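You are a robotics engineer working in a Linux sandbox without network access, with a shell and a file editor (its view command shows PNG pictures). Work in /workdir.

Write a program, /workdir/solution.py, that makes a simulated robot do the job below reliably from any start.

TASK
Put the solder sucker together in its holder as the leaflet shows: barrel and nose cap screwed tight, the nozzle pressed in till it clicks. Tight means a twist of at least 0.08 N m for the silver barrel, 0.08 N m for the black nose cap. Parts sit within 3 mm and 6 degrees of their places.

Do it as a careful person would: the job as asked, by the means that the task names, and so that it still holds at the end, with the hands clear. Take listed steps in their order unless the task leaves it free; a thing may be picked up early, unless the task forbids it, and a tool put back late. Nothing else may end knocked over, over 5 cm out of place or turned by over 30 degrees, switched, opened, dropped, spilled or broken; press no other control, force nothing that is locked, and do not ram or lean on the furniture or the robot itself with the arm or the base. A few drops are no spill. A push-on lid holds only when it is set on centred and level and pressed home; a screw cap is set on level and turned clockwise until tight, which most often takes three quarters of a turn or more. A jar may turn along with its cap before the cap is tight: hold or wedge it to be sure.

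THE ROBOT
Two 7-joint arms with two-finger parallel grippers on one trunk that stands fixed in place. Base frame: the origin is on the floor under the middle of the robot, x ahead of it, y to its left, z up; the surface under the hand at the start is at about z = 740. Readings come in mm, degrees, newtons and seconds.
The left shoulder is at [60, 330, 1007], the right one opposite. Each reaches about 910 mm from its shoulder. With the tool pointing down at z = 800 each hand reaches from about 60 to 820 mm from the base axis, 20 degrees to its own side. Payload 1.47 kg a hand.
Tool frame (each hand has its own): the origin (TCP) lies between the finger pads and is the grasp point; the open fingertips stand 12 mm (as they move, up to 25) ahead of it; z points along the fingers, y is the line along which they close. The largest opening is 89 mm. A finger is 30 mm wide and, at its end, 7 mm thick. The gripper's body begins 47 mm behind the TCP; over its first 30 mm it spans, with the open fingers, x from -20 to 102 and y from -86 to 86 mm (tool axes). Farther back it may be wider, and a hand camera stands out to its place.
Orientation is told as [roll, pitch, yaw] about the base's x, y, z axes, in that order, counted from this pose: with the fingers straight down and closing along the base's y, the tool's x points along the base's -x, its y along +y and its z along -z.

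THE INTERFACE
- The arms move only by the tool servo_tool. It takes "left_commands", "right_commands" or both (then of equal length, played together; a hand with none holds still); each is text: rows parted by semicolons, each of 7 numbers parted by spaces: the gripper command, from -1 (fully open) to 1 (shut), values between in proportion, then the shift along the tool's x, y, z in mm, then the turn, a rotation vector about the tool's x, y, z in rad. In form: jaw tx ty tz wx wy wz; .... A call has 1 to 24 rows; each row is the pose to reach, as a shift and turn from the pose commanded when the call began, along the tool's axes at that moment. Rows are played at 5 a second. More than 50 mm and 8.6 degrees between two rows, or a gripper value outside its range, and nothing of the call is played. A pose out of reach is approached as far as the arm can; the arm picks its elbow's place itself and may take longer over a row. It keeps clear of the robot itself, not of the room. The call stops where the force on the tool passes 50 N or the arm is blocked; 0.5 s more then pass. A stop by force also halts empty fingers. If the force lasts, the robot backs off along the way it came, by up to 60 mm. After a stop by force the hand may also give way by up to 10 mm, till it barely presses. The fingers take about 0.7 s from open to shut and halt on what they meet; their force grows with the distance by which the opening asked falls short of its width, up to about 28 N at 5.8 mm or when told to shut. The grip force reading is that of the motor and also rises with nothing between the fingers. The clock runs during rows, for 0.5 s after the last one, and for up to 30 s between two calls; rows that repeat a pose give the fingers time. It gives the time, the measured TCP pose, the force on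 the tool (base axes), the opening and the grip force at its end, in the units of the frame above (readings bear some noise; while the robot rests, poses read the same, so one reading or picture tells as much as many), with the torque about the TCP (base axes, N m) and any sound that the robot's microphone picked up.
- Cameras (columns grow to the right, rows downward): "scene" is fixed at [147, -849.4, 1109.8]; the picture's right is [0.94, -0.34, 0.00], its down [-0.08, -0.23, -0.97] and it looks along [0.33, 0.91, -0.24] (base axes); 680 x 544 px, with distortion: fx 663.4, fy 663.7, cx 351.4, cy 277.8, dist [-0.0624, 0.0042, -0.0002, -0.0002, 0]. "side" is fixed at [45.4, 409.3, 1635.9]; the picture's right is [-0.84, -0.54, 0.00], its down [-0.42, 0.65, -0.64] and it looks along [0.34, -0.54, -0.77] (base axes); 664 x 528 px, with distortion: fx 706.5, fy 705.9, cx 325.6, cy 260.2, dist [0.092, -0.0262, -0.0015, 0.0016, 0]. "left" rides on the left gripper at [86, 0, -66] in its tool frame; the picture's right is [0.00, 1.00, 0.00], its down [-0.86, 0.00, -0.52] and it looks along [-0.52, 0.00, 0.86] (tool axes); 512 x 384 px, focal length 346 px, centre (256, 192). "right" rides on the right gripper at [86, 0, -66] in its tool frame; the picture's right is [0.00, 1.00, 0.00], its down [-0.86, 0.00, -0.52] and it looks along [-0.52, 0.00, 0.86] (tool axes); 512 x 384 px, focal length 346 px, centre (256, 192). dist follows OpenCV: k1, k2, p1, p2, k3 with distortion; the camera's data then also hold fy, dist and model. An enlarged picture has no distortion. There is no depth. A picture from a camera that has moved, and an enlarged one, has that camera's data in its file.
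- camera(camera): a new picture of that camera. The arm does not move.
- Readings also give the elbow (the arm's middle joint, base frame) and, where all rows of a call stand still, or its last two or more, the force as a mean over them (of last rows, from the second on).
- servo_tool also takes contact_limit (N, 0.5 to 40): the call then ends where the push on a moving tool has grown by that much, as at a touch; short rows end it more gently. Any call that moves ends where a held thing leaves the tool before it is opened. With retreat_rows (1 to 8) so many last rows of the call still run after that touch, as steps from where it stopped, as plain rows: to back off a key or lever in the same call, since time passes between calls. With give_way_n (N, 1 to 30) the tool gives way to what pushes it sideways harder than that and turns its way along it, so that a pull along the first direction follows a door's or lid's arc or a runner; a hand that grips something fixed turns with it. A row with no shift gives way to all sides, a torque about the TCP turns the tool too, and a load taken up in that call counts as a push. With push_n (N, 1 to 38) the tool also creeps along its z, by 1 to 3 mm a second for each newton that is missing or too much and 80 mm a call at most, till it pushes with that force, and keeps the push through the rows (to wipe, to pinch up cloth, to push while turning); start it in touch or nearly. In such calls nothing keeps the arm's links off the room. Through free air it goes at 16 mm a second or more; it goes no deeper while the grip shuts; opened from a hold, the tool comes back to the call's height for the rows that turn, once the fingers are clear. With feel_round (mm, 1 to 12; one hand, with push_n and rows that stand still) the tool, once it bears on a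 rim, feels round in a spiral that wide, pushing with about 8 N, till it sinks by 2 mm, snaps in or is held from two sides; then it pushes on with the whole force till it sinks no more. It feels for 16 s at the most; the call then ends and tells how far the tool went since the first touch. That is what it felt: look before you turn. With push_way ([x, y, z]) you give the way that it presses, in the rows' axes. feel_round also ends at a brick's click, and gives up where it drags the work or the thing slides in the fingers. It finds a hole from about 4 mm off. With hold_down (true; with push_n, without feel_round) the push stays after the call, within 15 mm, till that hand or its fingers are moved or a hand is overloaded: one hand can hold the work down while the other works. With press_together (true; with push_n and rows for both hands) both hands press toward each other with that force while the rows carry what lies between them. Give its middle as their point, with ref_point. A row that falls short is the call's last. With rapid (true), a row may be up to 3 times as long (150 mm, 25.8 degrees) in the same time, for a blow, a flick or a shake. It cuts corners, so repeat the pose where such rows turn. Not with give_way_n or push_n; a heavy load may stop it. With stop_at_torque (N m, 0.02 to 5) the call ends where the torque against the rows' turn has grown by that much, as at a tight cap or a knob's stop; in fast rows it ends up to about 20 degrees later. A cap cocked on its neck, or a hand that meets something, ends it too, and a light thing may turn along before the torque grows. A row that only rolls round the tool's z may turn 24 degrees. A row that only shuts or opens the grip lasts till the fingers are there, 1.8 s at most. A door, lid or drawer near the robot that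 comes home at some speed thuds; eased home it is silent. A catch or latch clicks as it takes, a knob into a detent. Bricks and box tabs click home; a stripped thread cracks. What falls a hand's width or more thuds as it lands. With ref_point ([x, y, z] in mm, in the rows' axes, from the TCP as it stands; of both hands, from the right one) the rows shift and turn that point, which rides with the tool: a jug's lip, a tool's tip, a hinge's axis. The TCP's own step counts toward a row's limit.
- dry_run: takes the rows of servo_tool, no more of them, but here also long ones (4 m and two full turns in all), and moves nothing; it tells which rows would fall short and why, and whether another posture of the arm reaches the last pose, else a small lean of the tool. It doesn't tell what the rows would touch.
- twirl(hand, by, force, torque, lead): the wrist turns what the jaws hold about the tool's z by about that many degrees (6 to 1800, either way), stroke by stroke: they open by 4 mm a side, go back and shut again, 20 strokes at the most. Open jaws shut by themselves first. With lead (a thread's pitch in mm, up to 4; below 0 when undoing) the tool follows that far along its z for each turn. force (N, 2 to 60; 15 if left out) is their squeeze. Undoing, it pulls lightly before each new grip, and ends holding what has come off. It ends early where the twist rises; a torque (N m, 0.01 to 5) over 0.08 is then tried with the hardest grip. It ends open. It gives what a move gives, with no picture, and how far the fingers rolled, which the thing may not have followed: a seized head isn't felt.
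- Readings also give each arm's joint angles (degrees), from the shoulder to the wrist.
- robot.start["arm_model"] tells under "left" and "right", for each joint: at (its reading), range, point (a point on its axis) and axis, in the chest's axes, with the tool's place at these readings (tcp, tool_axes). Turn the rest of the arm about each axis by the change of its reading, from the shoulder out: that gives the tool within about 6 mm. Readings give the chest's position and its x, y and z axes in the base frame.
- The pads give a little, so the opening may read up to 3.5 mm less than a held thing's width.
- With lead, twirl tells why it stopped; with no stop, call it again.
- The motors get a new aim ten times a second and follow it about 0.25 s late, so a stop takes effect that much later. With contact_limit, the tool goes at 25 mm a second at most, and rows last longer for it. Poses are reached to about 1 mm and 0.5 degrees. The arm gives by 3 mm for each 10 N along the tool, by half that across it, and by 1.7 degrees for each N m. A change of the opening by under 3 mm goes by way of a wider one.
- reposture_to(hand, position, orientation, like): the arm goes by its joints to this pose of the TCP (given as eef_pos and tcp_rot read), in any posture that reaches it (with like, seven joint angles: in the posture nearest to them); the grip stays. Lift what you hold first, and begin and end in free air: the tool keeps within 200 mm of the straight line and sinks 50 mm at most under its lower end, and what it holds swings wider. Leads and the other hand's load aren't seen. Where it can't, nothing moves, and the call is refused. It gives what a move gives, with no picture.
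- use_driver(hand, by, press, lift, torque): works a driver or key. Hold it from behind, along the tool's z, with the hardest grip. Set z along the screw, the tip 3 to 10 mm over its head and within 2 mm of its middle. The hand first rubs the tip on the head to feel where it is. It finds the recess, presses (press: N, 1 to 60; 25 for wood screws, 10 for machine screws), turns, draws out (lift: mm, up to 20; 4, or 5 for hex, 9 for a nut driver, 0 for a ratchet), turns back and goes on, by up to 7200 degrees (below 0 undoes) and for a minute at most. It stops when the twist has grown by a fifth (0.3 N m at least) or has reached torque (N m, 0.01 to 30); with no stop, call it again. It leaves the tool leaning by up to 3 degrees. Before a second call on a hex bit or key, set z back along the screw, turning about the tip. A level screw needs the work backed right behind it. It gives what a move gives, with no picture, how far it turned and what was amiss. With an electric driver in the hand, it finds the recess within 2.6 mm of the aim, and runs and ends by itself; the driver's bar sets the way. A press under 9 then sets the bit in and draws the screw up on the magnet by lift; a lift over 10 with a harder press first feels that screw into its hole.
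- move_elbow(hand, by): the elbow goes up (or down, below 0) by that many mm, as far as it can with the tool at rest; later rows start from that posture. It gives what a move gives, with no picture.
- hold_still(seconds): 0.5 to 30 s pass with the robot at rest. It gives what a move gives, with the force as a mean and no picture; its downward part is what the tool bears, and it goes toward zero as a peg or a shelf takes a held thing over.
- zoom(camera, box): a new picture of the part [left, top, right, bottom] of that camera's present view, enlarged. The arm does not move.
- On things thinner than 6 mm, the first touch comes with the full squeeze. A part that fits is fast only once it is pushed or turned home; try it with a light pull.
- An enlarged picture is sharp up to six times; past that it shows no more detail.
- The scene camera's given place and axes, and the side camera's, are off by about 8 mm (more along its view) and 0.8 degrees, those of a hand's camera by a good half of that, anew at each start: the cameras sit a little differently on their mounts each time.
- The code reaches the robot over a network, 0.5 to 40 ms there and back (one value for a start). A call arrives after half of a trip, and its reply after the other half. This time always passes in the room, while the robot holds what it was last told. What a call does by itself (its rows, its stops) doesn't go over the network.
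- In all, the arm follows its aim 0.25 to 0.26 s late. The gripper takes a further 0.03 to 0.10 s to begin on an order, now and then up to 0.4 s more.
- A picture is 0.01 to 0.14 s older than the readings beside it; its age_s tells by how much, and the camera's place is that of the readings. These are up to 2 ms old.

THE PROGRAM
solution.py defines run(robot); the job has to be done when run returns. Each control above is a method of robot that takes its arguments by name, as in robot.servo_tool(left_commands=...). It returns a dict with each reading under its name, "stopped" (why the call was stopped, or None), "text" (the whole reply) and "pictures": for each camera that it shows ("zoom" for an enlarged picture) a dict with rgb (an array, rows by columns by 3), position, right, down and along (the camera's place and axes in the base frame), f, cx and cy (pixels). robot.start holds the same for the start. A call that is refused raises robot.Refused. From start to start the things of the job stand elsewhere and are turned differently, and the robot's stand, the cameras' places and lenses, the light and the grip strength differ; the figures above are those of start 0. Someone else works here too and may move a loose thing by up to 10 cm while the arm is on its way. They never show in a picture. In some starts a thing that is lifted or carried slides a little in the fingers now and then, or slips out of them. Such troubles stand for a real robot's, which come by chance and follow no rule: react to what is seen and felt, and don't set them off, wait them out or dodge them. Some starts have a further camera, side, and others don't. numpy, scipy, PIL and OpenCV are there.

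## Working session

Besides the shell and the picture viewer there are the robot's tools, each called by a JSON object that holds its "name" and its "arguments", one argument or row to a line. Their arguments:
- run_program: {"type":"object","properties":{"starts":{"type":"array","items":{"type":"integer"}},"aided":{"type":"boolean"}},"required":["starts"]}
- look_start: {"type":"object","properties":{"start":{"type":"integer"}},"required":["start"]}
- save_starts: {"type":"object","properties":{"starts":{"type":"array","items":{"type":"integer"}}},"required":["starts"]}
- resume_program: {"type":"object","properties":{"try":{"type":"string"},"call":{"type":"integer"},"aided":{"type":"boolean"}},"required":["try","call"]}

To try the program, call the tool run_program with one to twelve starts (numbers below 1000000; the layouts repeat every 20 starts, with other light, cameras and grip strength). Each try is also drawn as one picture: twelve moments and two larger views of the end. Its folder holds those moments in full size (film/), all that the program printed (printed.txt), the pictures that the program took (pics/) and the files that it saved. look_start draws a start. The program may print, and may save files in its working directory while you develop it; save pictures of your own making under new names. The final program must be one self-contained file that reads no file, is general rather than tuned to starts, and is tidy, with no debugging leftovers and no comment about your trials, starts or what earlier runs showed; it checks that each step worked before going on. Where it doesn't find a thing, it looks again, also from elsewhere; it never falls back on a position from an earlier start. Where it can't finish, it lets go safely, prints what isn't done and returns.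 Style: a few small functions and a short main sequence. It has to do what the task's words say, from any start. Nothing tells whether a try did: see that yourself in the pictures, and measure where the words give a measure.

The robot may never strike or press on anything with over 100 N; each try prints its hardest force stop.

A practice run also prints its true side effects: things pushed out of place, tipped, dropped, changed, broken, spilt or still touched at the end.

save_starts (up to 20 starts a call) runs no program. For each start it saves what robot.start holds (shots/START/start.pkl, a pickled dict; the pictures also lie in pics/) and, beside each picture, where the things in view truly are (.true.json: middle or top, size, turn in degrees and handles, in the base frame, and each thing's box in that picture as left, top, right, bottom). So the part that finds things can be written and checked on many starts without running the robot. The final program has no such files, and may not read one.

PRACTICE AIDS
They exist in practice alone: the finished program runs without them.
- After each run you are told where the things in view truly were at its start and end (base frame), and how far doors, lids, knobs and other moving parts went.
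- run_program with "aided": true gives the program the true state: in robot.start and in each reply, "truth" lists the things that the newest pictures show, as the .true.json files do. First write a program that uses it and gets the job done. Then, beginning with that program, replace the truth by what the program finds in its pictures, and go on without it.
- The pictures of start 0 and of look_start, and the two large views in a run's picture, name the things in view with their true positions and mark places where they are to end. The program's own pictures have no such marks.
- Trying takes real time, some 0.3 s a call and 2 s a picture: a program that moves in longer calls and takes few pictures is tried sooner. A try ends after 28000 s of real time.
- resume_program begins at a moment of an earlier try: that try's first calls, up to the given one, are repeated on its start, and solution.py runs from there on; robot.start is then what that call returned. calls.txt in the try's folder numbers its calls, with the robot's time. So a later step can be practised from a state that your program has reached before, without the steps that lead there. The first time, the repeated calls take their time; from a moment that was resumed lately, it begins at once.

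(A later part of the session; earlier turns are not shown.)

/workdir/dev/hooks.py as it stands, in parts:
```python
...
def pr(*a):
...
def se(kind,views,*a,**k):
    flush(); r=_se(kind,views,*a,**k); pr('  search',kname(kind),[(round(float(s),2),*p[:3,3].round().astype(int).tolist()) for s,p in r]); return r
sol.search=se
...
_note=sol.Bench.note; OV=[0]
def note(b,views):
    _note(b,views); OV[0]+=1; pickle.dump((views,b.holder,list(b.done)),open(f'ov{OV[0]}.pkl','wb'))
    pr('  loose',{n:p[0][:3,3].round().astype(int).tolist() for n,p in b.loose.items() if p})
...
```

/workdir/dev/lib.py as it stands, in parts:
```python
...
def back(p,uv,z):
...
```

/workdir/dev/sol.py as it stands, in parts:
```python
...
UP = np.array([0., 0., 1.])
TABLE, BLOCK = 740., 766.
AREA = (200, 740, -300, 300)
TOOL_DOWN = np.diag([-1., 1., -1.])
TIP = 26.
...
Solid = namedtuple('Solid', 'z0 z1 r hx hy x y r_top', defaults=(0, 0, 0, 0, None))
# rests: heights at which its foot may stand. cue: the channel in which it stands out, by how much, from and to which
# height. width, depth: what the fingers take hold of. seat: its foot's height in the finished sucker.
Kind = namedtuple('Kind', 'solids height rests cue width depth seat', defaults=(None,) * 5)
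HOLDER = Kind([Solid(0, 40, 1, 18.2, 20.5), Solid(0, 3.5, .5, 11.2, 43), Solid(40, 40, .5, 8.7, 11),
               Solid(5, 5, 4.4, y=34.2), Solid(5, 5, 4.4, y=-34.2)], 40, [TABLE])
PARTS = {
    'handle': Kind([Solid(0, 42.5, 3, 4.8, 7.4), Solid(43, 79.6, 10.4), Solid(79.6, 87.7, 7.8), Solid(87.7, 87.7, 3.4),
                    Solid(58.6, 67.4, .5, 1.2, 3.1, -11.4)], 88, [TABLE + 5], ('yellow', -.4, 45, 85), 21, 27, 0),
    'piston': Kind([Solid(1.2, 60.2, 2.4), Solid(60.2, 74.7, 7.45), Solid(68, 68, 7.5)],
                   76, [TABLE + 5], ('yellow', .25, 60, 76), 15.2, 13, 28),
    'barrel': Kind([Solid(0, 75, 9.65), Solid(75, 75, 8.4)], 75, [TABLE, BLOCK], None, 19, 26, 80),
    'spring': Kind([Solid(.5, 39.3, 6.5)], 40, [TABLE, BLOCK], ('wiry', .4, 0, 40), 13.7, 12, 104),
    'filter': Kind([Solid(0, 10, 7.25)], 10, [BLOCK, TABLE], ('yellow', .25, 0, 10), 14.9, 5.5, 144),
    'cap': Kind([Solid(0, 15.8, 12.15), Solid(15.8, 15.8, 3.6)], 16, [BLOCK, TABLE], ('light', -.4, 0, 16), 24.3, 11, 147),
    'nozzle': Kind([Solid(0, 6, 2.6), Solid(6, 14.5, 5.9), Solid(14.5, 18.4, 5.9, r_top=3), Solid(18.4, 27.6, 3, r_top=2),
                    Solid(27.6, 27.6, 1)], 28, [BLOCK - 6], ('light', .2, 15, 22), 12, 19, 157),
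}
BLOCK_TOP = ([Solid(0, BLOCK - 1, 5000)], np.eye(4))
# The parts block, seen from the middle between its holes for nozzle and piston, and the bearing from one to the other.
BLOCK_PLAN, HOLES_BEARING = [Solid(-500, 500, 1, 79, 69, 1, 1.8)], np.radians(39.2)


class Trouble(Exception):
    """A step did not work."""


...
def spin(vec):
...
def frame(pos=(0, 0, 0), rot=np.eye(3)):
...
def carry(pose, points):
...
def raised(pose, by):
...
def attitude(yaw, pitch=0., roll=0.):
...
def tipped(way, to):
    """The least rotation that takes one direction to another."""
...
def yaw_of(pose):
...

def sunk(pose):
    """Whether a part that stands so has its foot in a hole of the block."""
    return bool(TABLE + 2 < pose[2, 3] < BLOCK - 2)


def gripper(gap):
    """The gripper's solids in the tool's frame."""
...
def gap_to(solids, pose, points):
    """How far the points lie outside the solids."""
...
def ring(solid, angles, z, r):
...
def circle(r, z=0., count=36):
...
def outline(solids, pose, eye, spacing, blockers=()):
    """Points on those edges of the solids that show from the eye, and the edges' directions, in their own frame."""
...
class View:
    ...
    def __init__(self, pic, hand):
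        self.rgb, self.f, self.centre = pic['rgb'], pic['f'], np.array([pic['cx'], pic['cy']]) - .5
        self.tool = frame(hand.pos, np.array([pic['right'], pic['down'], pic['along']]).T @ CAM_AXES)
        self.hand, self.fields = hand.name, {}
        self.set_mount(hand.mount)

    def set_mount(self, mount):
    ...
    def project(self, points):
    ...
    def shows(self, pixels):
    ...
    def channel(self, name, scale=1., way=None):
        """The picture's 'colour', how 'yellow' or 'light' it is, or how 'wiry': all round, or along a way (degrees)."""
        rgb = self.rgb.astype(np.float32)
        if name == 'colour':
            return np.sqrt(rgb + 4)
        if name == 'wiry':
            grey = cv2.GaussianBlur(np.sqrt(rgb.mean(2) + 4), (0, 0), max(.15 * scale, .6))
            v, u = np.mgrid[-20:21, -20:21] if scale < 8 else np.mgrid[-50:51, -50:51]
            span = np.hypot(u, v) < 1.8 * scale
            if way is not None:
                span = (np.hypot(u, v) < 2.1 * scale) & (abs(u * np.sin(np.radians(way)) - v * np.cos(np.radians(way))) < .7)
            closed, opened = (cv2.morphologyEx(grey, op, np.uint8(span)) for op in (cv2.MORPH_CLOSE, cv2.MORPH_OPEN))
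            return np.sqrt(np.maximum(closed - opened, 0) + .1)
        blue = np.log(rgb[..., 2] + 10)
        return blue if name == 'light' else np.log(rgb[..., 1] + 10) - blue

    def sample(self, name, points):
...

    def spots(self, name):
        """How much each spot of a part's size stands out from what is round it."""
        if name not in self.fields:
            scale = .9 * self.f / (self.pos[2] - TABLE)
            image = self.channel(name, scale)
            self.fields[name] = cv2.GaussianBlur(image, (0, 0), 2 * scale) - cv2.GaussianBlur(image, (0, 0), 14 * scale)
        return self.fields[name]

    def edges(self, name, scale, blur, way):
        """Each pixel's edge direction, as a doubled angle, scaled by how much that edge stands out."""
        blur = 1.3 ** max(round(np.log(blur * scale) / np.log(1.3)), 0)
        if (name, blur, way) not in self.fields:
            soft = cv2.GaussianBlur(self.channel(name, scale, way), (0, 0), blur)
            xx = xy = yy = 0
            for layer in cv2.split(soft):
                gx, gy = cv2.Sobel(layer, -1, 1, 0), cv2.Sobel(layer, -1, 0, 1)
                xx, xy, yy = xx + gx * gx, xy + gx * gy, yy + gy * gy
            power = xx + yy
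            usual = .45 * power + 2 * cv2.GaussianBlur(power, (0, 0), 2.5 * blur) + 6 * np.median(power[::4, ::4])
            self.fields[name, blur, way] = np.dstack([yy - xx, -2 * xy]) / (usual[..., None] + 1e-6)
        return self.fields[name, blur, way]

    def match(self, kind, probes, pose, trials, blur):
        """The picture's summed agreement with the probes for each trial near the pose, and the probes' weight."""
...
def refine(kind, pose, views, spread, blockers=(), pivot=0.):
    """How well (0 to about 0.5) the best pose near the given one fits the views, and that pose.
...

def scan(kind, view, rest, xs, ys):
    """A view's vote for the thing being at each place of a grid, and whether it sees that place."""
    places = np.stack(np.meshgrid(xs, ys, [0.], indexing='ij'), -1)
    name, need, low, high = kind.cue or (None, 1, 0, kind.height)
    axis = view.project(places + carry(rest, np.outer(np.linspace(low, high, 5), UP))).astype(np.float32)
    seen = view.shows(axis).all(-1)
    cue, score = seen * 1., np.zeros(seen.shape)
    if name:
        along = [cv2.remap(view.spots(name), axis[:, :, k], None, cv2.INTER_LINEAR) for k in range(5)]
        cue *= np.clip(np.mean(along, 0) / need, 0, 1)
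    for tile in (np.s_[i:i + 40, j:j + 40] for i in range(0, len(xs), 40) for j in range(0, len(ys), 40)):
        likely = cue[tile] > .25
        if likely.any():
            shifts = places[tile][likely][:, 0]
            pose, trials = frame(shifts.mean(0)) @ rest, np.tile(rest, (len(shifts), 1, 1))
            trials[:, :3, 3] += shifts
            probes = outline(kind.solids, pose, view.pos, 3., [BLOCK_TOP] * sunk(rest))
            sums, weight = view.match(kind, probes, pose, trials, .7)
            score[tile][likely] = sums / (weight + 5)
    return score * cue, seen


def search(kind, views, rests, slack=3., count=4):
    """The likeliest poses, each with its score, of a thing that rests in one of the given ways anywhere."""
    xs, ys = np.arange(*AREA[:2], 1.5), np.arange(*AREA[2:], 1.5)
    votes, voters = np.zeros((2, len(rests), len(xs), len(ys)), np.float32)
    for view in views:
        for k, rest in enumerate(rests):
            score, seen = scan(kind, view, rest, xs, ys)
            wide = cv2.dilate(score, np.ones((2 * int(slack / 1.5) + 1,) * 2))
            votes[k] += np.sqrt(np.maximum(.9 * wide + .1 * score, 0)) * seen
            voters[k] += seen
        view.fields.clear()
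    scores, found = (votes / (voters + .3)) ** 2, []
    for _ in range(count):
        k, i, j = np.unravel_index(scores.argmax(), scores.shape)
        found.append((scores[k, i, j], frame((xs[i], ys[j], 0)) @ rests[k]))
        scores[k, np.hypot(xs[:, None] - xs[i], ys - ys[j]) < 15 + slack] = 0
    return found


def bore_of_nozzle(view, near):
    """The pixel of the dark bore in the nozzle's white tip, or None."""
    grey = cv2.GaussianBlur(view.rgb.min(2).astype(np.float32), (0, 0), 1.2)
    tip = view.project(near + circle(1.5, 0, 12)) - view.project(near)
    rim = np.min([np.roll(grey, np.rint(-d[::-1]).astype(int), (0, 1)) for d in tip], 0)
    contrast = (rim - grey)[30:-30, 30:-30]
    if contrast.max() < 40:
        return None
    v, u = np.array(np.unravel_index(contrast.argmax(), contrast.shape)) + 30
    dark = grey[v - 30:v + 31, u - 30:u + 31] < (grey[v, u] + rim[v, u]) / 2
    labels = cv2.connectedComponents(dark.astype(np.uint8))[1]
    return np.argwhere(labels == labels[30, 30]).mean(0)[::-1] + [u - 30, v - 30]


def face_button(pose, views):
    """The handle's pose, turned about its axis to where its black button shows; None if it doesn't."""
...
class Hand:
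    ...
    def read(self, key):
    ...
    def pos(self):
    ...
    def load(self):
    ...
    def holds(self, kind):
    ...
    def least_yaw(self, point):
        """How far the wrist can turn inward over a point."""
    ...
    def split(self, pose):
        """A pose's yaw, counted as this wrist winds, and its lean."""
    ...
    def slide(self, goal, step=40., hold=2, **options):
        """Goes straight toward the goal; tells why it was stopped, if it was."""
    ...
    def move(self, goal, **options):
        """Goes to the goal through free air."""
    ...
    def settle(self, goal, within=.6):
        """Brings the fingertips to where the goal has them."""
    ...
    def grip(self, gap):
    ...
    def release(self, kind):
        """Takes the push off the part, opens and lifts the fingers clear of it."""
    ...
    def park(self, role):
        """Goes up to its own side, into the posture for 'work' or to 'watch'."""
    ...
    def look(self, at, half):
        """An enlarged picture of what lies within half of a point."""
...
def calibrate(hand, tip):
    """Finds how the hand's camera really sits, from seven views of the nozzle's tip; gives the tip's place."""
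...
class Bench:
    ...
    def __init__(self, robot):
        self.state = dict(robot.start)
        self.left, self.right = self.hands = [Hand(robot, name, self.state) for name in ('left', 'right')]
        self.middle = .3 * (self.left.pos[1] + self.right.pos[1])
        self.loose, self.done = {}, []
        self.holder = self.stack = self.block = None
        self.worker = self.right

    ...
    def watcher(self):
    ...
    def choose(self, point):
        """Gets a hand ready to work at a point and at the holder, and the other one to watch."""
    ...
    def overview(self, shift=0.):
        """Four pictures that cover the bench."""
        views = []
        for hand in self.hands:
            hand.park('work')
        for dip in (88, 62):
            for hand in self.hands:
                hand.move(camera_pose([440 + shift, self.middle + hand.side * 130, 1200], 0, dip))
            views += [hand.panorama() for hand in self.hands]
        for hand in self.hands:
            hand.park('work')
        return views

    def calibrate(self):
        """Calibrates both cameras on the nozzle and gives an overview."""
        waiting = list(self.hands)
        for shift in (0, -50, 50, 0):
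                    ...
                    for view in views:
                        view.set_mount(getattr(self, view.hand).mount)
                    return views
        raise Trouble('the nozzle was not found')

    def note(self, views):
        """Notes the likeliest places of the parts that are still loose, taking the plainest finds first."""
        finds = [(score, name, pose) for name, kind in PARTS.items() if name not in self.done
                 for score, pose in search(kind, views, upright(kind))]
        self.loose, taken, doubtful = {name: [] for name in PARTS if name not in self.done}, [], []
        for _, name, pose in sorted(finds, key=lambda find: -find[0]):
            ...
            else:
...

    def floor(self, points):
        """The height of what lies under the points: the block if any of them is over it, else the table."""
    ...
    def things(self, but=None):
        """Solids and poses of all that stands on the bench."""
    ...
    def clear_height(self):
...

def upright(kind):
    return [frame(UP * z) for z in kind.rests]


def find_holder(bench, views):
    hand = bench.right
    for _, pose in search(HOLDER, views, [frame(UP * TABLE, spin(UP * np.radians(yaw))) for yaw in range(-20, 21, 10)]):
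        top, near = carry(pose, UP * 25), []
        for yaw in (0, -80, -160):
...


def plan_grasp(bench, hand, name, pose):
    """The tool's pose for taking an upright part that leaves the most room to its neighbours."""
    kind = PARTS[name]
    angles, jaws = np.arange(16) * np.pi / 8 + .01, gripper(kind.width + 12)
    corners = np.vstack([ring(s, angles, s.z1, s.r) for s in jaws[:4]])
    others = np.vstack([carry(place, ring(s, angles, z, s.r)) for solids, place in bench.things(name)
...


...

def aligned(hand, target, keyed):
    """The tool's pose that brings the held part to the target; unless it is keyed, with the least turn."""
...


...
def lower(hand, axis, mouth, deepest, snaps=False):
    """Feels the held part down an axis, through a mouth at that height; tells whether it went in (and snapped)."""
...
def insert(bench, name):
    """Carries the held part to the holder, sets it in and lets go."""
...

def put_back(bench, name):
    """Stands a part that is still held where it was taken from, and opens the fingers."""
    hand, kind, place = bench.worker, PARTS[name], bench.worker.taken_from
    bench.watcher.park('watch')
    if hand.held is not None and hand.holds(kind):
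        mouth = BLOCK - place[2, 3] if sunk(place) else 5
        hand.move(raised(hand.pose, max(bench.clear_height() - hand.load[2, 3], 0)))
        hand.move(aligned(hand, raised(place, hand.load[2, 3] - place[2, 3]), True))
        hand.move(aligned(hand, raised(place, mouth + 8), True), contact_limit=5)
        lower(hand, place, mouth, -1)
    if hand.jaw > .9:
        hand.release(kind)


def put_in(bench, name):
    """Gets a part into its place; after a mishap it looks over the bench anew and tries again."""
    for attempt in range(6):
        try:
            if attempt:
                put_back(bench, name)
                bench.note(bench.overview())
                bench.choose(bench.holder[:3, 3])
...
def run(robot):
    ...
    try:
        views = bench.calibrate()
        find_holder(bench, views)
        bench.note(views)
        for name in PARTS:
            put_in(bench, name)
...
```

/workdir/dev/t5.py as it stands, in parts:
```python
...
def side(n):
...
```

```bash
cd /workdir && python - <<'E'
s=open('dev/sol.py').read()
def rep(a,b,n=1):
    global s
    assert s.count(a)==n,(a,s.count(a))
    s=s.replace(a,b)
def between(a,b,new):
    global s
    i=s.index(a); j=s.index(b,i); s=s[:i]+new+s[j:]
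between("# rests: heights at which","BLOCK_TOP =",'''# rests: heights at which its foot may stand. cue: the channel in which it stands out, by how much, from and to which
# height. width, depth: what the fingers take hold of. split: how far up from its foot a second hand may hold it.
# seat: its foot's height in the finished sucker.
Kind = namedtuple('Kind', 'solids height rests cue width depth split seat', defaults=(None,) * 6)
HOLDER = Kind([Solid(0, 40, 1, 18.2, 20.5), Solid(0, 3.5, .5, 11.2, 43), Solid(40, 40, .5, 8.7, 11),
               Solid(5, 5, 4.4, y=34.2), Solid(5, 5, 4.4, y=-34.2)], 40)
PARTS = {
    'handle': Kind([Solid(0, 42.5, 3, 4.8, 7.4), Solid(43, 79.6, 10.4), Solid(79.6, 87.7, 7.8),
                    Solid(87.7, 87.7, 3.4), Solid(58.6, 67.4, .5, 1.2, 3.1, -11.4)],
                   88, [TABLE + 5], ('yellow', -.4, 45, 85), width=21, depth=27, split=55, seat=0),
    'piston': Kind([Solid(1.2, 60.2, 2.4), Solid(60.2, 74.7, 7.45), Solid(68, 68, 7.5)],
                   76, [TABLE + 5], ('yellow', .25, 60, 76), width=15.2, depth=13, split=66, seat=28),
    'barrel': Kind([Solid(0, 75, 9.65), Solid(75, 75, 8.4)],
                   75, [TABLE, BLOCK], None, width=19, depth=26, split=44, seat=80),
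    'spring': Kind([Solid(.5, 39.3, 6.5)],
                   40, [TABLE, BLOCK], ('wiry', .4, 0, 40), width=13.7, depth=12, split=24, seat=104),
    'filter': Kind([Solid(0, 10, 7.25)],
                   10, [BLOCK, TABLE], ('yellow', .25, 0, 10), width=14.9, depth=5.5, split=4, seat=144),
    'cap': Kind([Solid(0, 15.8, 12.15), Solid(15.8, 15.8, 3.6), Solid(0, 0, 10)],
                16, [BLOCK, TABLE], ('light', -.4, 0, 16), width=24.3, depth=11, split=6, seat=147),
    'nozzle': Kind([Solid(0, 6, 2.6), Solid(6, 14.5, 5.9), Solid(14.5, 18.4, 5.9, r_top=3),
                    Solid(18.4, 27.6, 3, r_top=2), Solid(27.6, 27.6, 1)],
                   28, [BLOCK - 6], ('light', .2, 15, 22), width=12, depth=19, split=9.2, seat=157),
}
''')
rep('''def sunk(pose):
    """Whether a part that stands so has its foot in a hole of the block."""
    return bool(TABLE + 2 < pose[2, 3] < BLOCK - 2)
''','''def stands(pose):
    return bool(pose[2, 2] > .7)


def lies(pose):
    return bool(abs(pose[2, 2]) < .7)


def sunk(pose):
    """Whether a part has its foot in a hole of the block."""
    return stands(pose) and bool(TABLE + 2 < pose[2, 3] < BLOCK - 2)


def flipped(kind, pose):
    """The pose turned end for end."""
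    return pose @ frame(UP * kind.height, np.diag([1., -1., -1.]))


def upright(kind):
    return [frame(UP * z) for z in kind.rests]


def fallen(kind):
    """The other ways in which a part may come to rest on table or block: on its foot, or on its side."""
    headings = np.linspace(0, 2 * np.pi, 12 + kind.height // 3, endpoint=False)
    return [frame(UP * z) for z in (TABLE, BLOCK) if z not in kind.rests] + [
        frame(UP * (z + kind.width / 2), spin(UP * heading) @ spin([0, -np.pi / 2, 0])) @ frame(-UP * kind.height / 2)
        for z in (TABLE, BLOCK) for heading in headings]
''')
rep('''def upright(kind):
    return [frame(UP * z) for z in kind.rests]


def find_holder''','def find_holder')
rep('''        scores[k, np.hypot(xs[:, None] - xs[i], ys - ys[j]) < 15 + slack] = 0
''','''        alike = np.array([rest[2, 3] == rests[k][2, 3] for rest in rests])
        scores[alike[:, None, None] & (np.hypot(xs[:, None] - xs[i], ys - ys[j]) < 15 + slack)] = 0
''')
rep('''    def note(self, views):
        """Notes the likeliest places of the parts that are still loose, taking the plainest finds first."""
        finds = [(score, name, pose) for name, kind in PARTS.items() if name not in self.done
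                 for score, pose in search(kind, views, upright(kind))]
''','''    def note(self, views, lost=None):
        """Notes the likeliest places of the loose parts, taking the plainest finds first; a lost one may have fallen."""
        finds = [(score, name, pose) for name, kind in PARTS.items() if name not in self.done
                 for score, pose in search(kind, views, upright(kind) + fallen(kind) * (name == lost))]
''')
between("def plan_grasp(","def aligned(",'''def grasp_on_end(bench, hand, name, pose, depth):
    """The tool's pose for taking a part that is on end that leaves the most room to its neighbours."""
    kind = PARTS[name]
    angles, jaws = np.arange(16) * np.pi / 8 + .01, gripper(kind.width + 12)
    corners = np.vstack([ring(s, angles, s.z1, s.r) for s in jaws[:4]])
    others = np.vstack([carry(place, ring(s, angles, z, s.r)) for solids, place in bench.things(name)
                        for s in solids for z in np.arange(s.z1, s.z0 - 1, -5)])
    yaws = yaw_of(pose) * hand.side + np.array([0, 12, 24, 180]) if name == 'handle' else np.arange(-60, 106, 15)
    yaws, best_yaw = yaws[yaws > hand.least_yaw(pose[:3, 3])] * hand.side, yaw_of(pose) * (name == 'handle')
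    choices = []
    for yaw, pitch, offset in product(yaws, (0, -8, 8, -16, 16, -24, 24), (0, -9, 9)):
        rot = tipped(UP, pose[:3, 2]) @ attitude(yaw, pitch)
        grasp = frame(carry(pose, UP * (kind.height - depth)) - rot @ [offset, 0, TIP], rot)
        tips = carry(grasp, corners)
        lift = max(bench.floor(tips) + 2 - tips[:, 2].min(), 0)
        room = gap_to(jaws, raised(grasp, lift), others).min()
        awkward = abs(yaw - best_yaw) / 60 + abs(pitch) / 4 + abs(offset) / 1.5 + 8 * lift / depth
        choices.append((min(room, 6) + min(room, 15) / 2 - awkward, raised(grasp, lift)))
    return max(choices, key=lambda c: c[0])[1]


def plan_grasp(bench, hand, name, pose):
    """The tool's pose for taking a part: by its top if it stands, else by its foot."""
    kind, axis = PARTS[name], pose[:3, 2]
    if stands(pose):
        return grasp_on_end(bench, hand, name, pose, kind.depth)
    if not lies(pose):
        return grasp_on_end(bench, hand, name, flipped(kind, pose), kind.split)
    rot = tipped(axis * [1, 1, 0], axis) @ attitude(np.degrees(np.arctan2(axis[1], axis[0])))
    return frame(carry(pose, UP * (kind.split - 15)) + rot[:, 2] * (min(kind.width / 2 - 2.2, 6) - TIP), rot)


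def fit_loose(bench, name, pose, views):
    """Score and pose of a loose part near a pose, taking care which way round it is."""
    kind = PARTS[name]
    lean = 2 if name == 'piston' else .5 * sunk(pose)
    spread, pivot = ((1.5, 3, 3, 8, 5, 0), kind.height / 2) if lies(pose) else ((3, 3, .3, lean, lean, 0), kind.height)
    blockers = bench.things(name) + [BLOCK_TOP] * sunk(pose)
    guesses = [pose] + [flipped(kind, pose)] * (lies(pose) or name == 'cap')
    score, pose = max((refine(kind, guess, views, spread, blockers, pivot) for guess in guesses), key=lambda fit: fit[0])
    if name == 'handle' and score > .22:
        faced = face_button(pose, views)
        if faced is None:
            return score * lies(pose), pose
        return refine(kind, faced, views, (1, 1, .3, .5, .5, 4), blockers, kind.height)
    return score, pose


def inspect(bench, hand, name, pose):
    """Measures a loose part from close by; gives its pose, or None if it isn't there."""
    kind, views = PARTS[name], []
    middle, half = carry(pose, UP * kind.height * .6), kind.height * (.3 + .2 * lies(pose)) + 22
    yaw = np.degrees(hand.split(plan_grasp(bench, hand, name, pose))[0])
    way = hand.side * (1 if yaw * hand.side < 45 else -1)
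    for turn in (180, 60, 0) if name == 'handle' or lies(pose) else (60, 0):
        hand.near(frame([*middle[:2], bench.clear_height() + TIP], attitude(yaw + turn * way)))
        views.append(hand.look(middle, half))
    score, pose = fit_loose(bench, name, pose, views)
    return pose if score > .27 else None


def take(hand, name, pose, grasp):
    """Closes in on a part, along the fingers if it lies and else along its axis, and grips it."""
    kind = PARTS[name]
    way = pose[:3, 2] if pose[:3, 2] @ grasp[:3, 2] < -.7 else -grasp[:3, 2]
    near = frame(way * (max(kind.depth, kind.width) + 8)) @ grasp
    hand.move(near, contact_limit=4)
    hand.settle(near, 1.5)
    hand.move(frame(way) @ grasp, contact_limit=4)
    hand.settle(grasp)
    hand.grip(kind.width - 3)
    gap = hand.grip(0)
    if not hand.holds(kind):
        hand.grip(kind.width + 12)
        raise Trouble(f'the fingers closed to {gap} mm on the {name}')
    if name != 'handle' and stands(pose @ frame() if False else pose):
        pose = frame(pose[:3, 3], tipped(-grasp[:3, 2], pose[:3, 2]) @ grasp[:3, :3] @ TOOL_DOWN)
    hand.held = np.linalg.inv(hand.pose) @ pose
    return way


def hand_over(bench, name):
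    """Passes a part that is held by its foot to the other hand, which takes it by its top."""
    giver, taker, kind = bench.worker, bench.watcher, PARTS[name]
    pitch = -45 if lies(giver.load) else -90
    giver.park('watch')
    giver.move(frame([480, 26 * giver.side, 1070], attitude(270 * giver.side, pitch)))
    pose, rot = giver.load, attitude(270 * taker.side, pitch)
    rot = tipped(-rot[:, 2], pose[:3, 2]) @ rot
    grasp = frame(carry(pose, UP * (max(kind.height - kind.depth, kind.split + 1.5) + TIP)), rot)
    taker.grip(kind.width + 12)
    taker.move(grasp @ frame(-UP * 70))
    take(taker, name, pose, grasp)
    bench.worker, giver.held = taker, None
    giver.grip(kind.width + 12)
    giver.move(giver.pose @ frame(-UP * 50), step=15)
    giver.park('watch')
    taker.park('work')


def pick(bench, name):
    """Gets a part into the working hand, upright and over all the others."""
    kind = PARTS[name]
    for pose in bench.loose[name]:
        hand = bench.choose(pose[:3, 3])
        pose = inspect(bench, hand, name, pose)
        if pose is not None:
            break
    else:
        raise Trouble(f'the {name} was not found')
    grasp = plan_grasp(bench, hand, name, pose)
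    hand.grip(kind.width + 12)
    hand.move(raised(grasp, max(hand.pos[2] - grasp[2, 3], 0)))
    way = take(hand, name, pose, grasp)
    hand.taken_from = pose
    hand.move(frame(way * 28) @ hand.pose, step=8)
    hand.move(raised(hand.pose, bench.clear_height() - hand.load[2, 3]))
    if not stands(pose):
        hand_over(bench, name)
        middle = carry(pose, UP * kind.height / 2)
        bench.worker.taken_from = frame([*middle[:2], BLOCK if middle[2] > BLOCK else TABLE])


''')
rep("""    if name != 'handle' and stands(pose @ frame() if False else pose):
""","""    if name != 'handle' and by_top:
""")
rep("""    kind = PARTS[name]
    way = pose[:3, 2] if pose[:3, 2] @ grasp[:3, 2] < -.7 else -grasp[:3, 2]
""","""    kind, by_top = PARTS[name], pose[:3, 2] @ grasp[:3, 2] < -.7
    way = pose[:3, 2] if by_top else -grasp[:3, 2]
""")
rep('''"""Closes in on a part, along the fingers if it lies and else along its axis, and grips it."""''','''"""Closes in on a part and grips it; gives the way back."""''')
between("def put_back(","def put_in(",'''def put_back(bench, name):
    """Sets a part that is still held down where it was taken from, and opens the fingers."""
    hand, kind, place = bench.worker, PARTS[name], bench.worker.taken_from
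    bench.watcher.park('watch')
    if hand.held is not None and hand.holds(kind):
        mouth = BLOCK - place[2, 3] if sunk(place) else 5
        hand.park('work')
        hand.move(aligned(hand, raised(place, bench.clear_height() - TABLE), True))
        hand.move(aligned(hand, raised(place, mouth + 8), True), contact_limit=5)
        if stands(place):
            lower(hand, place, mouth, -1)
        else:
            hand.slide(aligned(hand, place, True), step=3, contact_limit=3)
    if hand.jaw > .9:
        hand.release(kind)


''')
rep("bench.note(bench.overview())","bench.note(bench.overview(), name)")
open('dev/sol.py','w').write(s)
h=open('dev/hooks.py').read()
h=h.replace("def note(b,views):\n    _note(b,views);","def note(b,views,lost=None):\n    t=time.time(); _note(b,views,lost); pr('  note',lost,round(time.time()-t),'s');")
h=h.replace("*p[:3,3].round().astype(int).tolist()) for s,p in r])","*p[:3,3].round().astype(int).tolist(),*([round(np.degrees(np.arctan2(p[1,2],p[0,2])))] if lies(p) else [])) for s,p in r])")
open('dev/hooks.py','w').write(h)
E
cat > dev/t17.py <<'E'
import sys,pickle,glob,time; sys.path.insert(0,'/workdir/dev')
import sol; from sol import *
for r in sys.argv[1:]:
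    v,h,b,T=pickle.load(open(f'/workdir/runs/024_start{r}/drop.pkl','rb'))
    d={t['name'].split()[-1]:t for c in T for t in T[c]}
    for n,k in PARTS.items():
        t=time.time(); f=search(k,v,upright(k)+fallen(k))
        print(r,n,np.int32(d[n]['centre']),d[n]['tilt'],'|',[(round(float(s),2),round(np.linalg.norm(carry(p,UP*k.height/2)-d[n]['centre'])),'L' if lies(p) else 'U') for s,p in f],round(time.time()-t),flush=True)
E
(python dev/t17.py 0 7 13 > /tmp/a.txt 2>&1 & python dev/t17.py 9 2 > /tmp/b.txt 2>&1; wait); cat /tmp/a.txt /tmp/b.txt
```

```text
Still running in the background as job /tmp/bash_jobs.1000/24502dd40679 (pid 1449).
```

```bash
cat /tmp/a.txt /tmp/b.txt
```

```text
0 handle [369  42 776] 90 | [(0.24, 5, 'L'), (0.19, 27, 'L'), (0.12, 27, 'L'), (0.12, 50, 'L')] 80
0 piston [468  26 746] 85 | [(0.23, 2, 'L'), (0.17, 160, 'L'), (0.14, 28, 'L'), (0.14, 155, 'L')] 87
0 barrel [543   9 777] 0 | [(0.29, 297, 'L'), (0.27, 175, 'L'), (0.26, 1, 'U'), (0.26, 232, 'L')] 345
0 spring [571 -71 747] 90 | [(0.31, 1, 'L'), (0.18, 26, 'L'), (0.14, 32, 'L'), (0.13, 19, 'L')] 63
0 filter [327 -21 745] 0 | [(0.26, 2, 'U'), (0.2, 157, 'L'), (0.19, 159, 'U'), (0.15, 3, 'L')] 37
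9 handle [392  44 751] 84 | [(0.18, 1, 'L'), (0.11, 26, 'L'), (0.09, 42, 'L'), (0.08, 42, 'L')] 82
9 piston [405 148 772] 85 | [(0.22, 2, 'L'), (0.14, 25, 'L'), (0.11, 121, 'L'), (0.11, 38, 'L')] 87
9 barrel [541 101 750] 90 | [(0.29, 130, 'L'), (0.29, 156, 'L'), (0.27, 128, 'L'), (0.27, 264, 'L')] 340
9 spring [483 -32 747] 90 | [(0.3, 1, 'L'), (0.18, 26, 'L'), (0.15, 248, 'L'), (0.12, 252, 'L')] 70
9 filter [371 191 771] 0 | [(0.33, 2, 'U'), (0.22, 70, 'L'), (0.2, 73, 'U'), (0.16, 3, 'L')] 37
```

```bash
cd /workdir && kill -- -$(cat /tmp/bash_jobs.1000/24502dd40679/pid); cat /tmp/a.txt /tmp/b.txt | grep -E "cap|nozzle"; python - <<'E'
s=open('dev/sol.py').read()
def rep(a,b,n=1):
    global s
    assert s.count(a)==n,(a,s.count(a))
    s=s.replace(a,b)
rep("""        return blue if name == 'light' else np.log(rgb[..., 1] + 10) - blue
""","""        yellow = np.log(rgb[..., 1] + 10) - blue
        return {'light': blue, 'yellow': yellow, 'silvery': blue - yellow}[name]
""")
rep("""The picture's 'colour', how 'yellow' or 'light' it is, or how 'wiry': all round, or along a way (degrees).""","""The picture's 'colour', or how 'yellow', 'light', 'silvery' or 'wiry' (along a way, in degrees) it is.""")
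rep("kind.cue or (None, 1, 0, kind.height)","kind.cue or ('silvery' if lies(rest) else None, .25, 0, kind.height)")
open('dev/sol.py','w').write(s)
t=open('dev/t17.py').read()
t=t.replace("for r in sys.argv[1:]:","for r,names in (a.split(':') for a in sys.argv[1:]):").replace("        t=time.time();","        if n not in names: continue\n        t=time.time();")
open('dev/t17.py','w').write(t)
E
(timeout 560 python dev/t17.py 0:barrel,cap,nozzle 7:filter,cap,nozzle > /tmp/a.txt 2>&1 & timeout 560 python dev/t17.py 9:barrel,cap,nozzle 13:nozzle 2:nozzle,handle > /tmp/b.txt 2>&1; wait); cat /tmp/a.txt /tmp/b.txt
```

```text
0 cap [309  70 774] 0 | [(0.4, 1, 'U'), (0.25, 206, 'L'), (0.2, 221, 'L'), (0.2, 221, 'L')] 52
0 nozzle [310 -21 746] 90 | [(0.14, 100, 'L'), (0.14, 90, 'L'), (0.11, 131, 'U'), (0.11, 88, 'U')] 93
9 cap [362 165 774] 180 | [(0.24, 180, 'L'), (0.22, 0, 'U'), (0.19, 84, 'L'), (0.18, 54, 'L')] 53
9 nozzle [315 106 780] 0 | [(0.2, 1, 'U'), (0.18, 6, 'U'), (0.15, 120, 'L'), (0.15, 230, 'L')] 93
0 barrel [543   9 777] 0 | [(0.27, 175, 'L'), (0.26, 1, 'U'), (0.24, 181, 'L'), (0.18, 133, 'L')] 108
0 cap [309  70 774] 0 | [(0.4, 1, 'U'), (0.25, 206, 'L'), (0.2, 221, 'L'), (0.2, 221, 'L')] 50
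0 nozzle [310 -21 746] 90 | [(0.14, 100, 'L'), (0.14, 90, 'L'), (0.11, 131, 'U'), (0.11, 88, 'U')] 93
7 filter [505 -25 773] 90 | [(0.31, 1, 'L'), (0.23, 2, 'U'), (0.15, 27, 'L'), (0.12, 123, 'U')] 33
7 cap [544 -37 774] 180 | [(0.32, 1, 'U'), (0.24, 173, 'L'), (0.17, 185, 'L'), (0.16, 27, 'L')] 46
7 nozzle [490 -31 772] 90 | [(0.17, 19, 'U'), (0.16, 4, 'U'), (0.16, 168, 'L'), (0.15, 9, 'U')] 78
9 barrel [541 101 750] 90 | [(0.29, 156, 'L'), (0.26, 1, 'L'), (0.25, 159, 'L'), (0.2, 172, 'L')] 113
9 cap [362 165 774] 180 | [(0.24, 180, 'L'), (0.22, 0, 'U'), (0.19, 84, 'L'), (0.18, 54, 'L')] 51
9 nozzle [315 106 780] 0 | [(0.2, 1, 'U'), (0.18, 6, 'U'), (0.15, 120, 'L'), (0.15, 230, 'L')] 94
13 nozzle [407  79 772] 90 | [(0.16, 2, 'L'), (0.14, 3, 'U'), (0.13, 18, 'U'), (0.13, 8, 'U')] 87
2 handle [592  74 765] 113 | [(0.12, 15, 'L'), (0.11, 42, 'L'), (0.11, 13, 'L'), (0.08, 26, 'L')] 68
2 nozzle [357  52 746] 90 | [(0.18, 1, 'L'), (0.14, 9, 'U'), (0.13, 160, 'L'), (0.13, 161, 'L')] 66
```

```bash
cd /workdir && cat > dev/t18.py <<'E'
import sys,pickle,glob,time; sys.path.insert(0,'/workdir/dev')
import sol; from sol import *
ims=[]
for r in '0','9':
    v,h,b,T=pickle.load(open(f'/workdir/runs/024_start{r}/drop.pkl','rb')); v0=pickle.load(open(f'/workdir/runs/024_start{r}/ov1.pkl','rb'))[0]
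    row=[]
    for a,e in list(zip(v,v0))[:3:2]:
        c=circle(200,BLOCK,4)+[450,0,0]
        H=cv2.getPerspectiveTransform(*(np.float32(x.project(c)) for x in (e,a)))
        d=cv2.GaussianBlur(a.channel('colour')-cv2.warpPerspective(e.channel('colour'),H,a.rgb.shape[1::-1]),(0,0),1.5)
        n=cv2.GaussianBlur(abs(d).max(2),(0,0),4); print(np.median(n),np.percentile(n,90),(a.pos-e.pos).round(1))
        row.append(cv2.resize(np.uint8(np.clip(n*100,0,255)),None,fx=.5,fy=.5,interpolation=cv2.INTER_AREA))
    ims.append(np.hstack(row))
cv2.imwrite('dev/v.jpg',np.vstack(ims))
E
python dev/t18.py
```

```text
0.26781052 0.5960795 [-0.7 -2.6  0.3]
0.18137163 0.5136873 [ 2.3  1.5 -1.5]
0.24797559 0.590817 [ 0.1 -0.1 -0.4]
0.19445843 0.3396682 [ 1.  -0.6 -0.2]
```

View /workdir/dev/v.jpg

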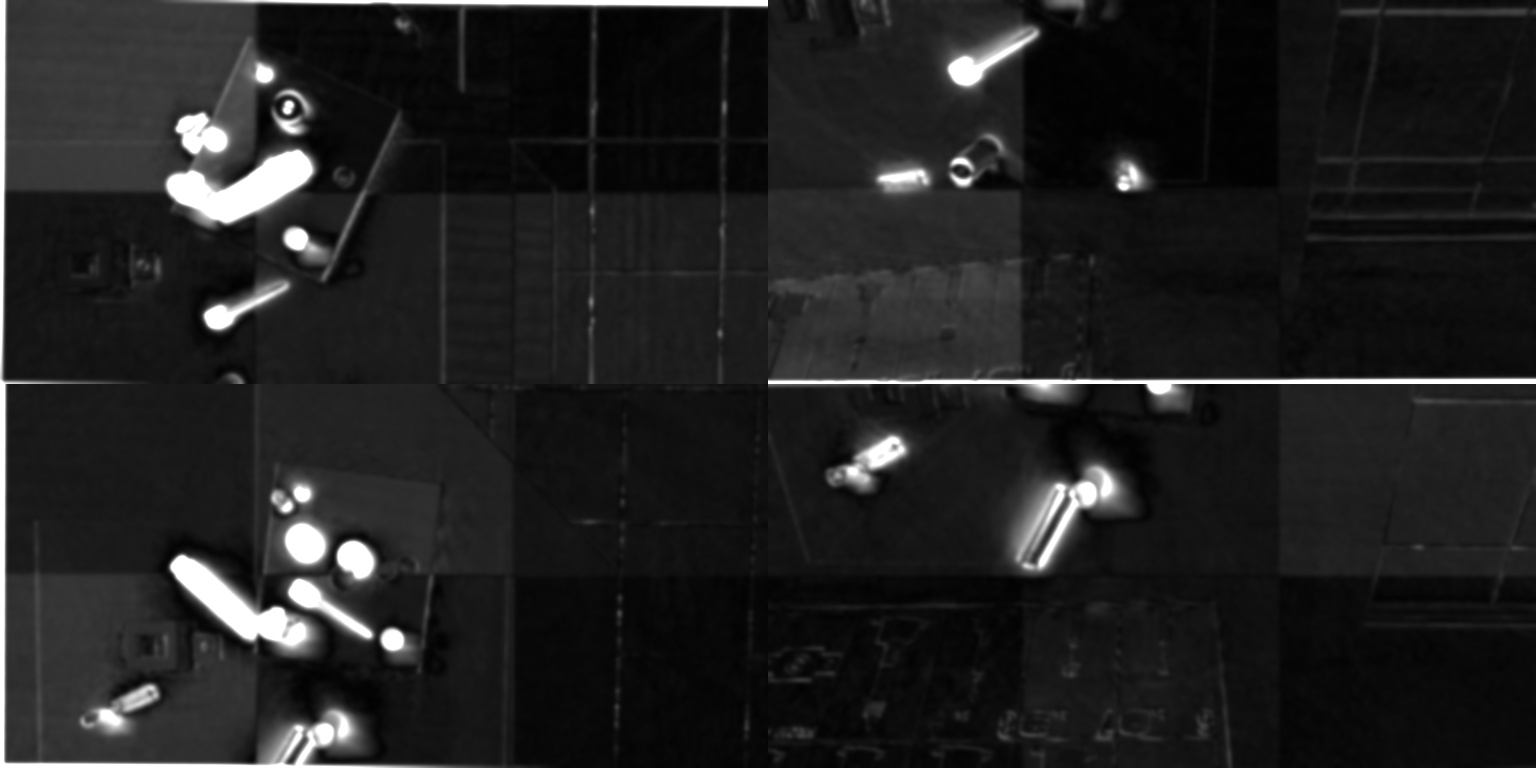

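```bash
cd /workdir && python - <<'E'
s=open('dev/sol.py').read()
def rep(a,b,n=1):
    global s
    assert s.count(a)==n,(a,s.count(a))
    s=s.replace(a,b)
rep("""        yellow = np.log(rgb[..., 1] + 10) - blue
        return {'light': blue, 'yellow': yellow, 'silvery': blue - yellow}[name]
""","""        return blue if name == 'light' else np.log(rgb[..., 1] + 10) - blue
""")
rep("""or how 'yellow', 'light', 'silvery' or 'wiry' (along a way, in degrees) it is.""","""or how 'new', 'wiry' (along a way, in degrees), 'light' or 'yellow' it is.""")
rep("""        if name == 'wiry':
""","""        if name == 'new':
            marks = circle(200, BLOCK, 4) + [450, 0, 0]
            warp = cv2.getPerspectiveTransform(*(np.float32(view.project(marks)) for view in (self.earlier, self)))
            old = cv2.warpPerspective(self.earlier.channel('colour'), warp, rgb.shape[1::-1], borderMode=cv2.BORDER_REPLICATE)
            return abs(cv2.GaussianBlur(self.channel('colour') - old, (0, 0), 1.5)).max(2)
        if name == 'wiry':
""")
rep("self.hand, self.fields = hand.name, {}","self.hand, self.fields, self.earlier = hand.name, {}, None")
i=s.index("    name, need, low, high = kind.cue or"); j=s.index("    for tile in (np.s_")
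s=s[:i]+'''
    def axis(low, high):
        return view.project(places + carry(rest, np.outer(np.linspace(low, high, 5), UP))).astype(np.float32)

    seen = view.shows(axis(*kind.cue[2:]) if kind.cue else axis(0, kind.height)).all(-1)
    cue, score = seen * 1., np.zeros(seen.shape)
    for name, need, low, high in filter(None, [kind.cue, lies(rest) and ('new', .6, 0, kind.height)]):
        along = [cv2.remap(view.spots(name), pixels, None, cv2.INTER_LINEAR) for pixels in np.moveaxis(axis(low, high), 2, 0)]
        cue *= np.clip(np.mean(along, 0) / need, 0, 1)
'''+s[j:]
rep("""        for hand in self.hands:
            hand.park('work')
        return views
""","""        for hand in self.hands:
            hand.park('work')
        for view, earlier in zip(views, self.first_views):
            view.earlier = earlier
        return views
""")
rep("""                        view.set_mount(getattr(self, view.hand).mount)
                    return views
""","""                        view.set_mount(getattr(self, view.hand).mount)
                    self.first_views = views
                    return
""")
rep("Calibrates both cameras on the nozzle and gives an overview.","Takes a first overview and calibrates both cameras on the nozzle.")
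rep("self.loose, self.done = {}, []","self.loose, self.done, self.first_views = {}, [], []")
rep("""        views = bench.calibrate()
        find_holder(bench, views)
        bench.note(views)
""","""        bench.calibrate()
        find_holder(bench)
        bench.note(bench.first_views)
""")
rep("def find_holder(bench, views):","def find_holder(bench):")
rep("""    for _, pose in search(HOLDER, views, [frame(UP * TABLE, spin(UP * np.radians(yaw))) for yaw in range(-20, 21, 10)]):
""","""    rests = [frame(UP * TABLE, spin(UP * np.radians(yaw))) for yaw in range(-20, 21, 10)]
    for _, pose in search(HOLDER, bench.first_views, rests):
""")
open('dev/sol.py','w').write(s)
t=open('dev/t17.py').read()
t=t.replace("    d={t[","    for a,e in zip(v,pickle.load(open(f'/workdir/runs/024_start{r}/ov1.pkl','rb'))[0]): a.earlier=e\n    d={t[")
open('dev/t17.py','w').write(t)
E
(timeout 560 python dev/t17.py 0:barrel,cap,nozzle,piston,spring 7:filter,cap,nozzle,spring > /tmp/a.txt 2>&1 & timeout 560 python dev/t17.py 9:barrel,cap,nozzle,handle,spring,piston 13:nozzle 2:nozzle > /tmp/b.txt 2>&1; wait); cat /tmp/a.txt /tmp/b.txt
```

```text
0 piston [468  26 746] 85 | [(0.23, 2, 'L'), (0.14, 29, 'L'), (0.11, 90, 'U'), (0.1, 78, 'U')] 156
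0 barrel [543   9 777] 0 | [(0.27, 175, 'L'), (0.26, 1, 'U'), (0.24, 181, 'L'), (0.17, 177, 'U')] 125
0 spring [571 -71 747] 90 | [(0.31, 1, 'L'), (0.18, 26, 'L'), (0.13, 32, 'L'), (0.12, 134, 'U')] 100
0 cap [309  70 774] 0 | [(0.4, 1, 'U'), (0.16, 26, 'U'), (0.16, 211, 'U'), (0.15, 184, 'L')] 72
0 nozzle [310 -21 746] 90 | [(0.14, 100, 'L'), (0.14, 93, 'L'), (0.11, 131, 'U'), (0.11, 88, 'U')] 99
9 handle [392  44 751] 84 | [(0.18, 1, 'L'), (0.11, 26, 'L'), (0.09, 42, 'L'), (0.07, 42, 'L')] 174
9 piston [405 148 772] 85 | [(0.22, 2, 'L'), (0.13, 26, 'L'), (0.11, 52, 'U'), (0.09, 50, 'U')] 158
9 barrel [541 101 750] 90 | [(0.29, 156, 'L'), (0.25, 159, 'L'), (0.23, 1, 'L'), (0.19, 174, 'L')] 116
```

```bash
cd /workdir && python - <<'E'
s=open('dev/sol.py').read()
def rep(a,b,n=1):
    global s
    assert s.count(a)==n,(a,s.count(a))
    s=s.replace(a,b)
def between(a,b,new):
    global s
    i=s.index(a); j=s.index(b,i); s=s[:i]+new+s[j:]
rep("AREA = (200, 740, -300, 300)","GRID_STEP = 1.5\nGRID_X, GRID_Y = np.arange(200, 740, GRID_STEP), np.arange(-300, 300, GRID_STEP)")
between("    def spots(self, name):","    def edges(",'''    def spots(self, name, point):
        """How much a spot of a part's size stands out, with the point shifted to each place of the grid; NaN if unseen."""
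        if name not in self.fields:
            self.fields[name] = np.ones(self.rgb.shape[:2], np.float32)
            if name:
                scale = .9 * self.f / (self.pos[2] - TABLE)
                image = self.channel(name, scale)
                self.fields[name] = cv2.GaussianBlur(image, (0, 0), 2 * scale) - cv2.GaussianBlur(image, (0, 0), 14 * scale)
        cells = np.c_[[0, GRID_STEP, 0, 0], [GRID_STEP, 0, 0, 0], [*(point + [GRID_X[0], GRID_Y[0], 0]), 1]]
        return cv2.warpPerspective(self.fields[name], self.matrix @ cells, (len(GRID_Y), len(GRID_X)),
                                   flags=cv2.INTER_LINEAR | cv2.WARP_INVERSE_MAP, borderValue=np.nan)

''')
between("def scan(","def bore_of_nozzle",'''def scan(kind, view, rest):
    """A view's vote for the thing being at each place of the grid, and whether it sees that place."""
    cue = 1.
    for name, need, low, high in [kind.cue] + [('new', .6, 0, kind.height)] * lies(rest):
        along = [view.spots(name, carry(rest, UP * z)) for z in np.linspace(low, high, 5)]
        cue = cue * np.clip(np.mean(along, 0) / need, 0, 1)
    score, seen = np.zeros(cue.shape), np.isfinite(cue)
    for top, left in product(range(0, len(GRID_X), 40), range(0, len(GRID_Y), 40)):
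        i, j = (np.argwhere(cue[top:top + 40, left:left + 40] > .25) + [top, left]).T
        if len(i):
            shifts = np.c_[GRID_X[i], GRID_Y[j], 0 * i]
            pose, trials = frame(shifts.mean(0)) @ rest, np.tile(rest, (len(shifts), 1, 1))
            trials[:, :3, 3] += shifts
            probes = outline(kind.solids, pose, view.pos, 3., [BLOCK_TOP] * sunk(rest))
            sums, weight = view.match(kind, probes, pose, trials, .7)
            score[i, j] = sums / (weight + 5) * cue[i, j]
    return score, seen


def search(kind, views, rests, slack=3., count=4):
    """The likeliest poses, each with its score, of a thing that rests in one of the given ways anywhere."""
    votes, voters = np.zeros((2, len(rests), len(GRID_X), len(GRID_Y)), np.float32)
    for view in views:
        for k, rest in enumerate(rests):
            score, seen = scan(kind, view, rest)
            wide = cv2.dilate(score, np.ones((2 * int(slack / GRID_STEP) + 1,) * 2))
            votes[k] += np.sqrt(np.maximum(.9 * wide + .1 * score, 0)) * seen
            voters[k] += seen
        view.fields.clear()
    scores, found = (votes / (voters + .3)) ** 2, []
    for _ in range(count):
        k, i, j = np.unravel_index(scores.argmax(), scores.shape)
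        found.append((scores[k, i, j], frame((GRID_X[i], GRID_Y[j], 0)) @ rests[k]))
        alike = np.array([rest[2, 3] == rests[k][2, 3] for rest in rests])
        scores[alike[:, None, None] & (np.hypot(GRID_X[:, None] - GRID_X[i], GRID_Y - GRID_Y[j]) < 15 + slack)] = 0
    return found


''')
rep("Solid(5, 5, 4.4, y=-34.2)], 40)","Solid(5, 5, 4.4, y=-34.2)], 40, cue=(None, 1, 0, 40))")
rep("75, [TABLE, BLOCK], None, width","75, [TABLE, BLOCK], (None, 1, 0, 75), width")
open('dev/sol.py','w').write(s)
E
(timeout 560 python dev/t17.py 0:barrel,cap,nozzle,piston,spring 7:filter,cap,nozzle,spring > /tmp/a.txt 2>&1 & timeout 560 python dev/t17.py 9:barrel,cap,nozzle,handle,spring,piston 13:nozzle 2:nozzle > /tmp/b.txt 2>&1; wait); cat /tmp/a.txt /tmp/b.txt
```

```text
0 piston [468  26 746] 85 | [(0.23, 2, 'L'), (0.14, 29, 'L'), (0.11, 90, 'U'), (0.1, 78, 'U')] 27
0 barrel [543   9 777] 0 | [(0.27, 175, 'L'), (0.26, 1, 'U'), (0.24, 181, 'L'), (0.18, 177, 'U')] 46
0 spring [571 -71 747] 90 | [(0.31, 1, 'L'), (0.18, 26, 'L'), (0.13, 32, 'L'), (0.12, 134, 'U')] 22
0 cap [309  70 774] 0 | [(0.4, 1, 'U'), (0.17, 211, 'U'), (0.16, 26, 'U'), (0.15, 184, 'L')] 19
0 nozzle [310 -21 746] 90 | [(0.14, 100, 'L'), (0.14, 93, 'L'), (0.11, 131, 'U'), (0.11, 88, 'U')] 30
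7 spring [ 600 -148  747] 90 | [(0.33, 1, 'L'), (0.2, 27, 'L'), (0.12, 33, 'L'), (0.11, 19, 'L')] 18
7 filter [505 -25 773] 90 | [(0.31, 1, 'L'), (0.23, 2, 'U'), (0.15, 27, 'L'), (0.12, 123, 'U')] 13
7 cap [544 -37 774] 180 | [(0.32, 1, 'U'), (0.16, 177, 'U'), (0.15, 44, 'L'), (0.15, 7, 'L')] 17
7 nozzle [490 -31 772] 90 | [(0.17, 19, 'U'), (0.16, 4, 'U'), (0.15, 9, 'U'), (0.13, 1, 'L')] 27
9 handle [392  44 751] 84 | [(0.18, 1, 'L'), (0.11, 26, 'L'), (0.09, 42, 'L'), (0.07, 42, 'L')] 28
9 piston [405 148 772] 85 | [(0.22, 2, 'L'), (0.13, 26, 'L'), (0.11, 52, 'U'), (0.09, 50, 'U')] 28
9 barrel [541 101 750] 90 | [(0.29, 156, 'L'), (0.25, 159, 'L'), (0.23, 1, 'L'), (0.19, 174, 'L')] 48
9 spring [483 -32 747] 90 | [(0.3, 1, 'L'), (0.18, 26, 'L'), (0.12, 19, 'U'), (0.11, 151, 'U')] 22
9 cap [362 165 774] 180 | [(0.22, 0, 'U'), (0.19, 84, 'L'), (0.18, 54, 'L'), (0.16, 51, 'L')] 17
9 nozzle [315 106 780] 0 | [(0.2, 1, 'U'), (0.18, 6, 'U'), (0.14, 143, 'U'), (0.12, 120, 'L')] 27
13 nozzle [407  79 772] 90 | [(0.16, 2, 'L'), (0.14, 3, 'U'), (0.13, 18, 'U'), (0.13, 8, 'U')] 28
2 nozzle [357  52 746] 90 | [(0.18, 1, 'L'), (0.14, 9, 'U'), (0.12, 143, 'U'), (0.11, 162, 'U')] 28
```

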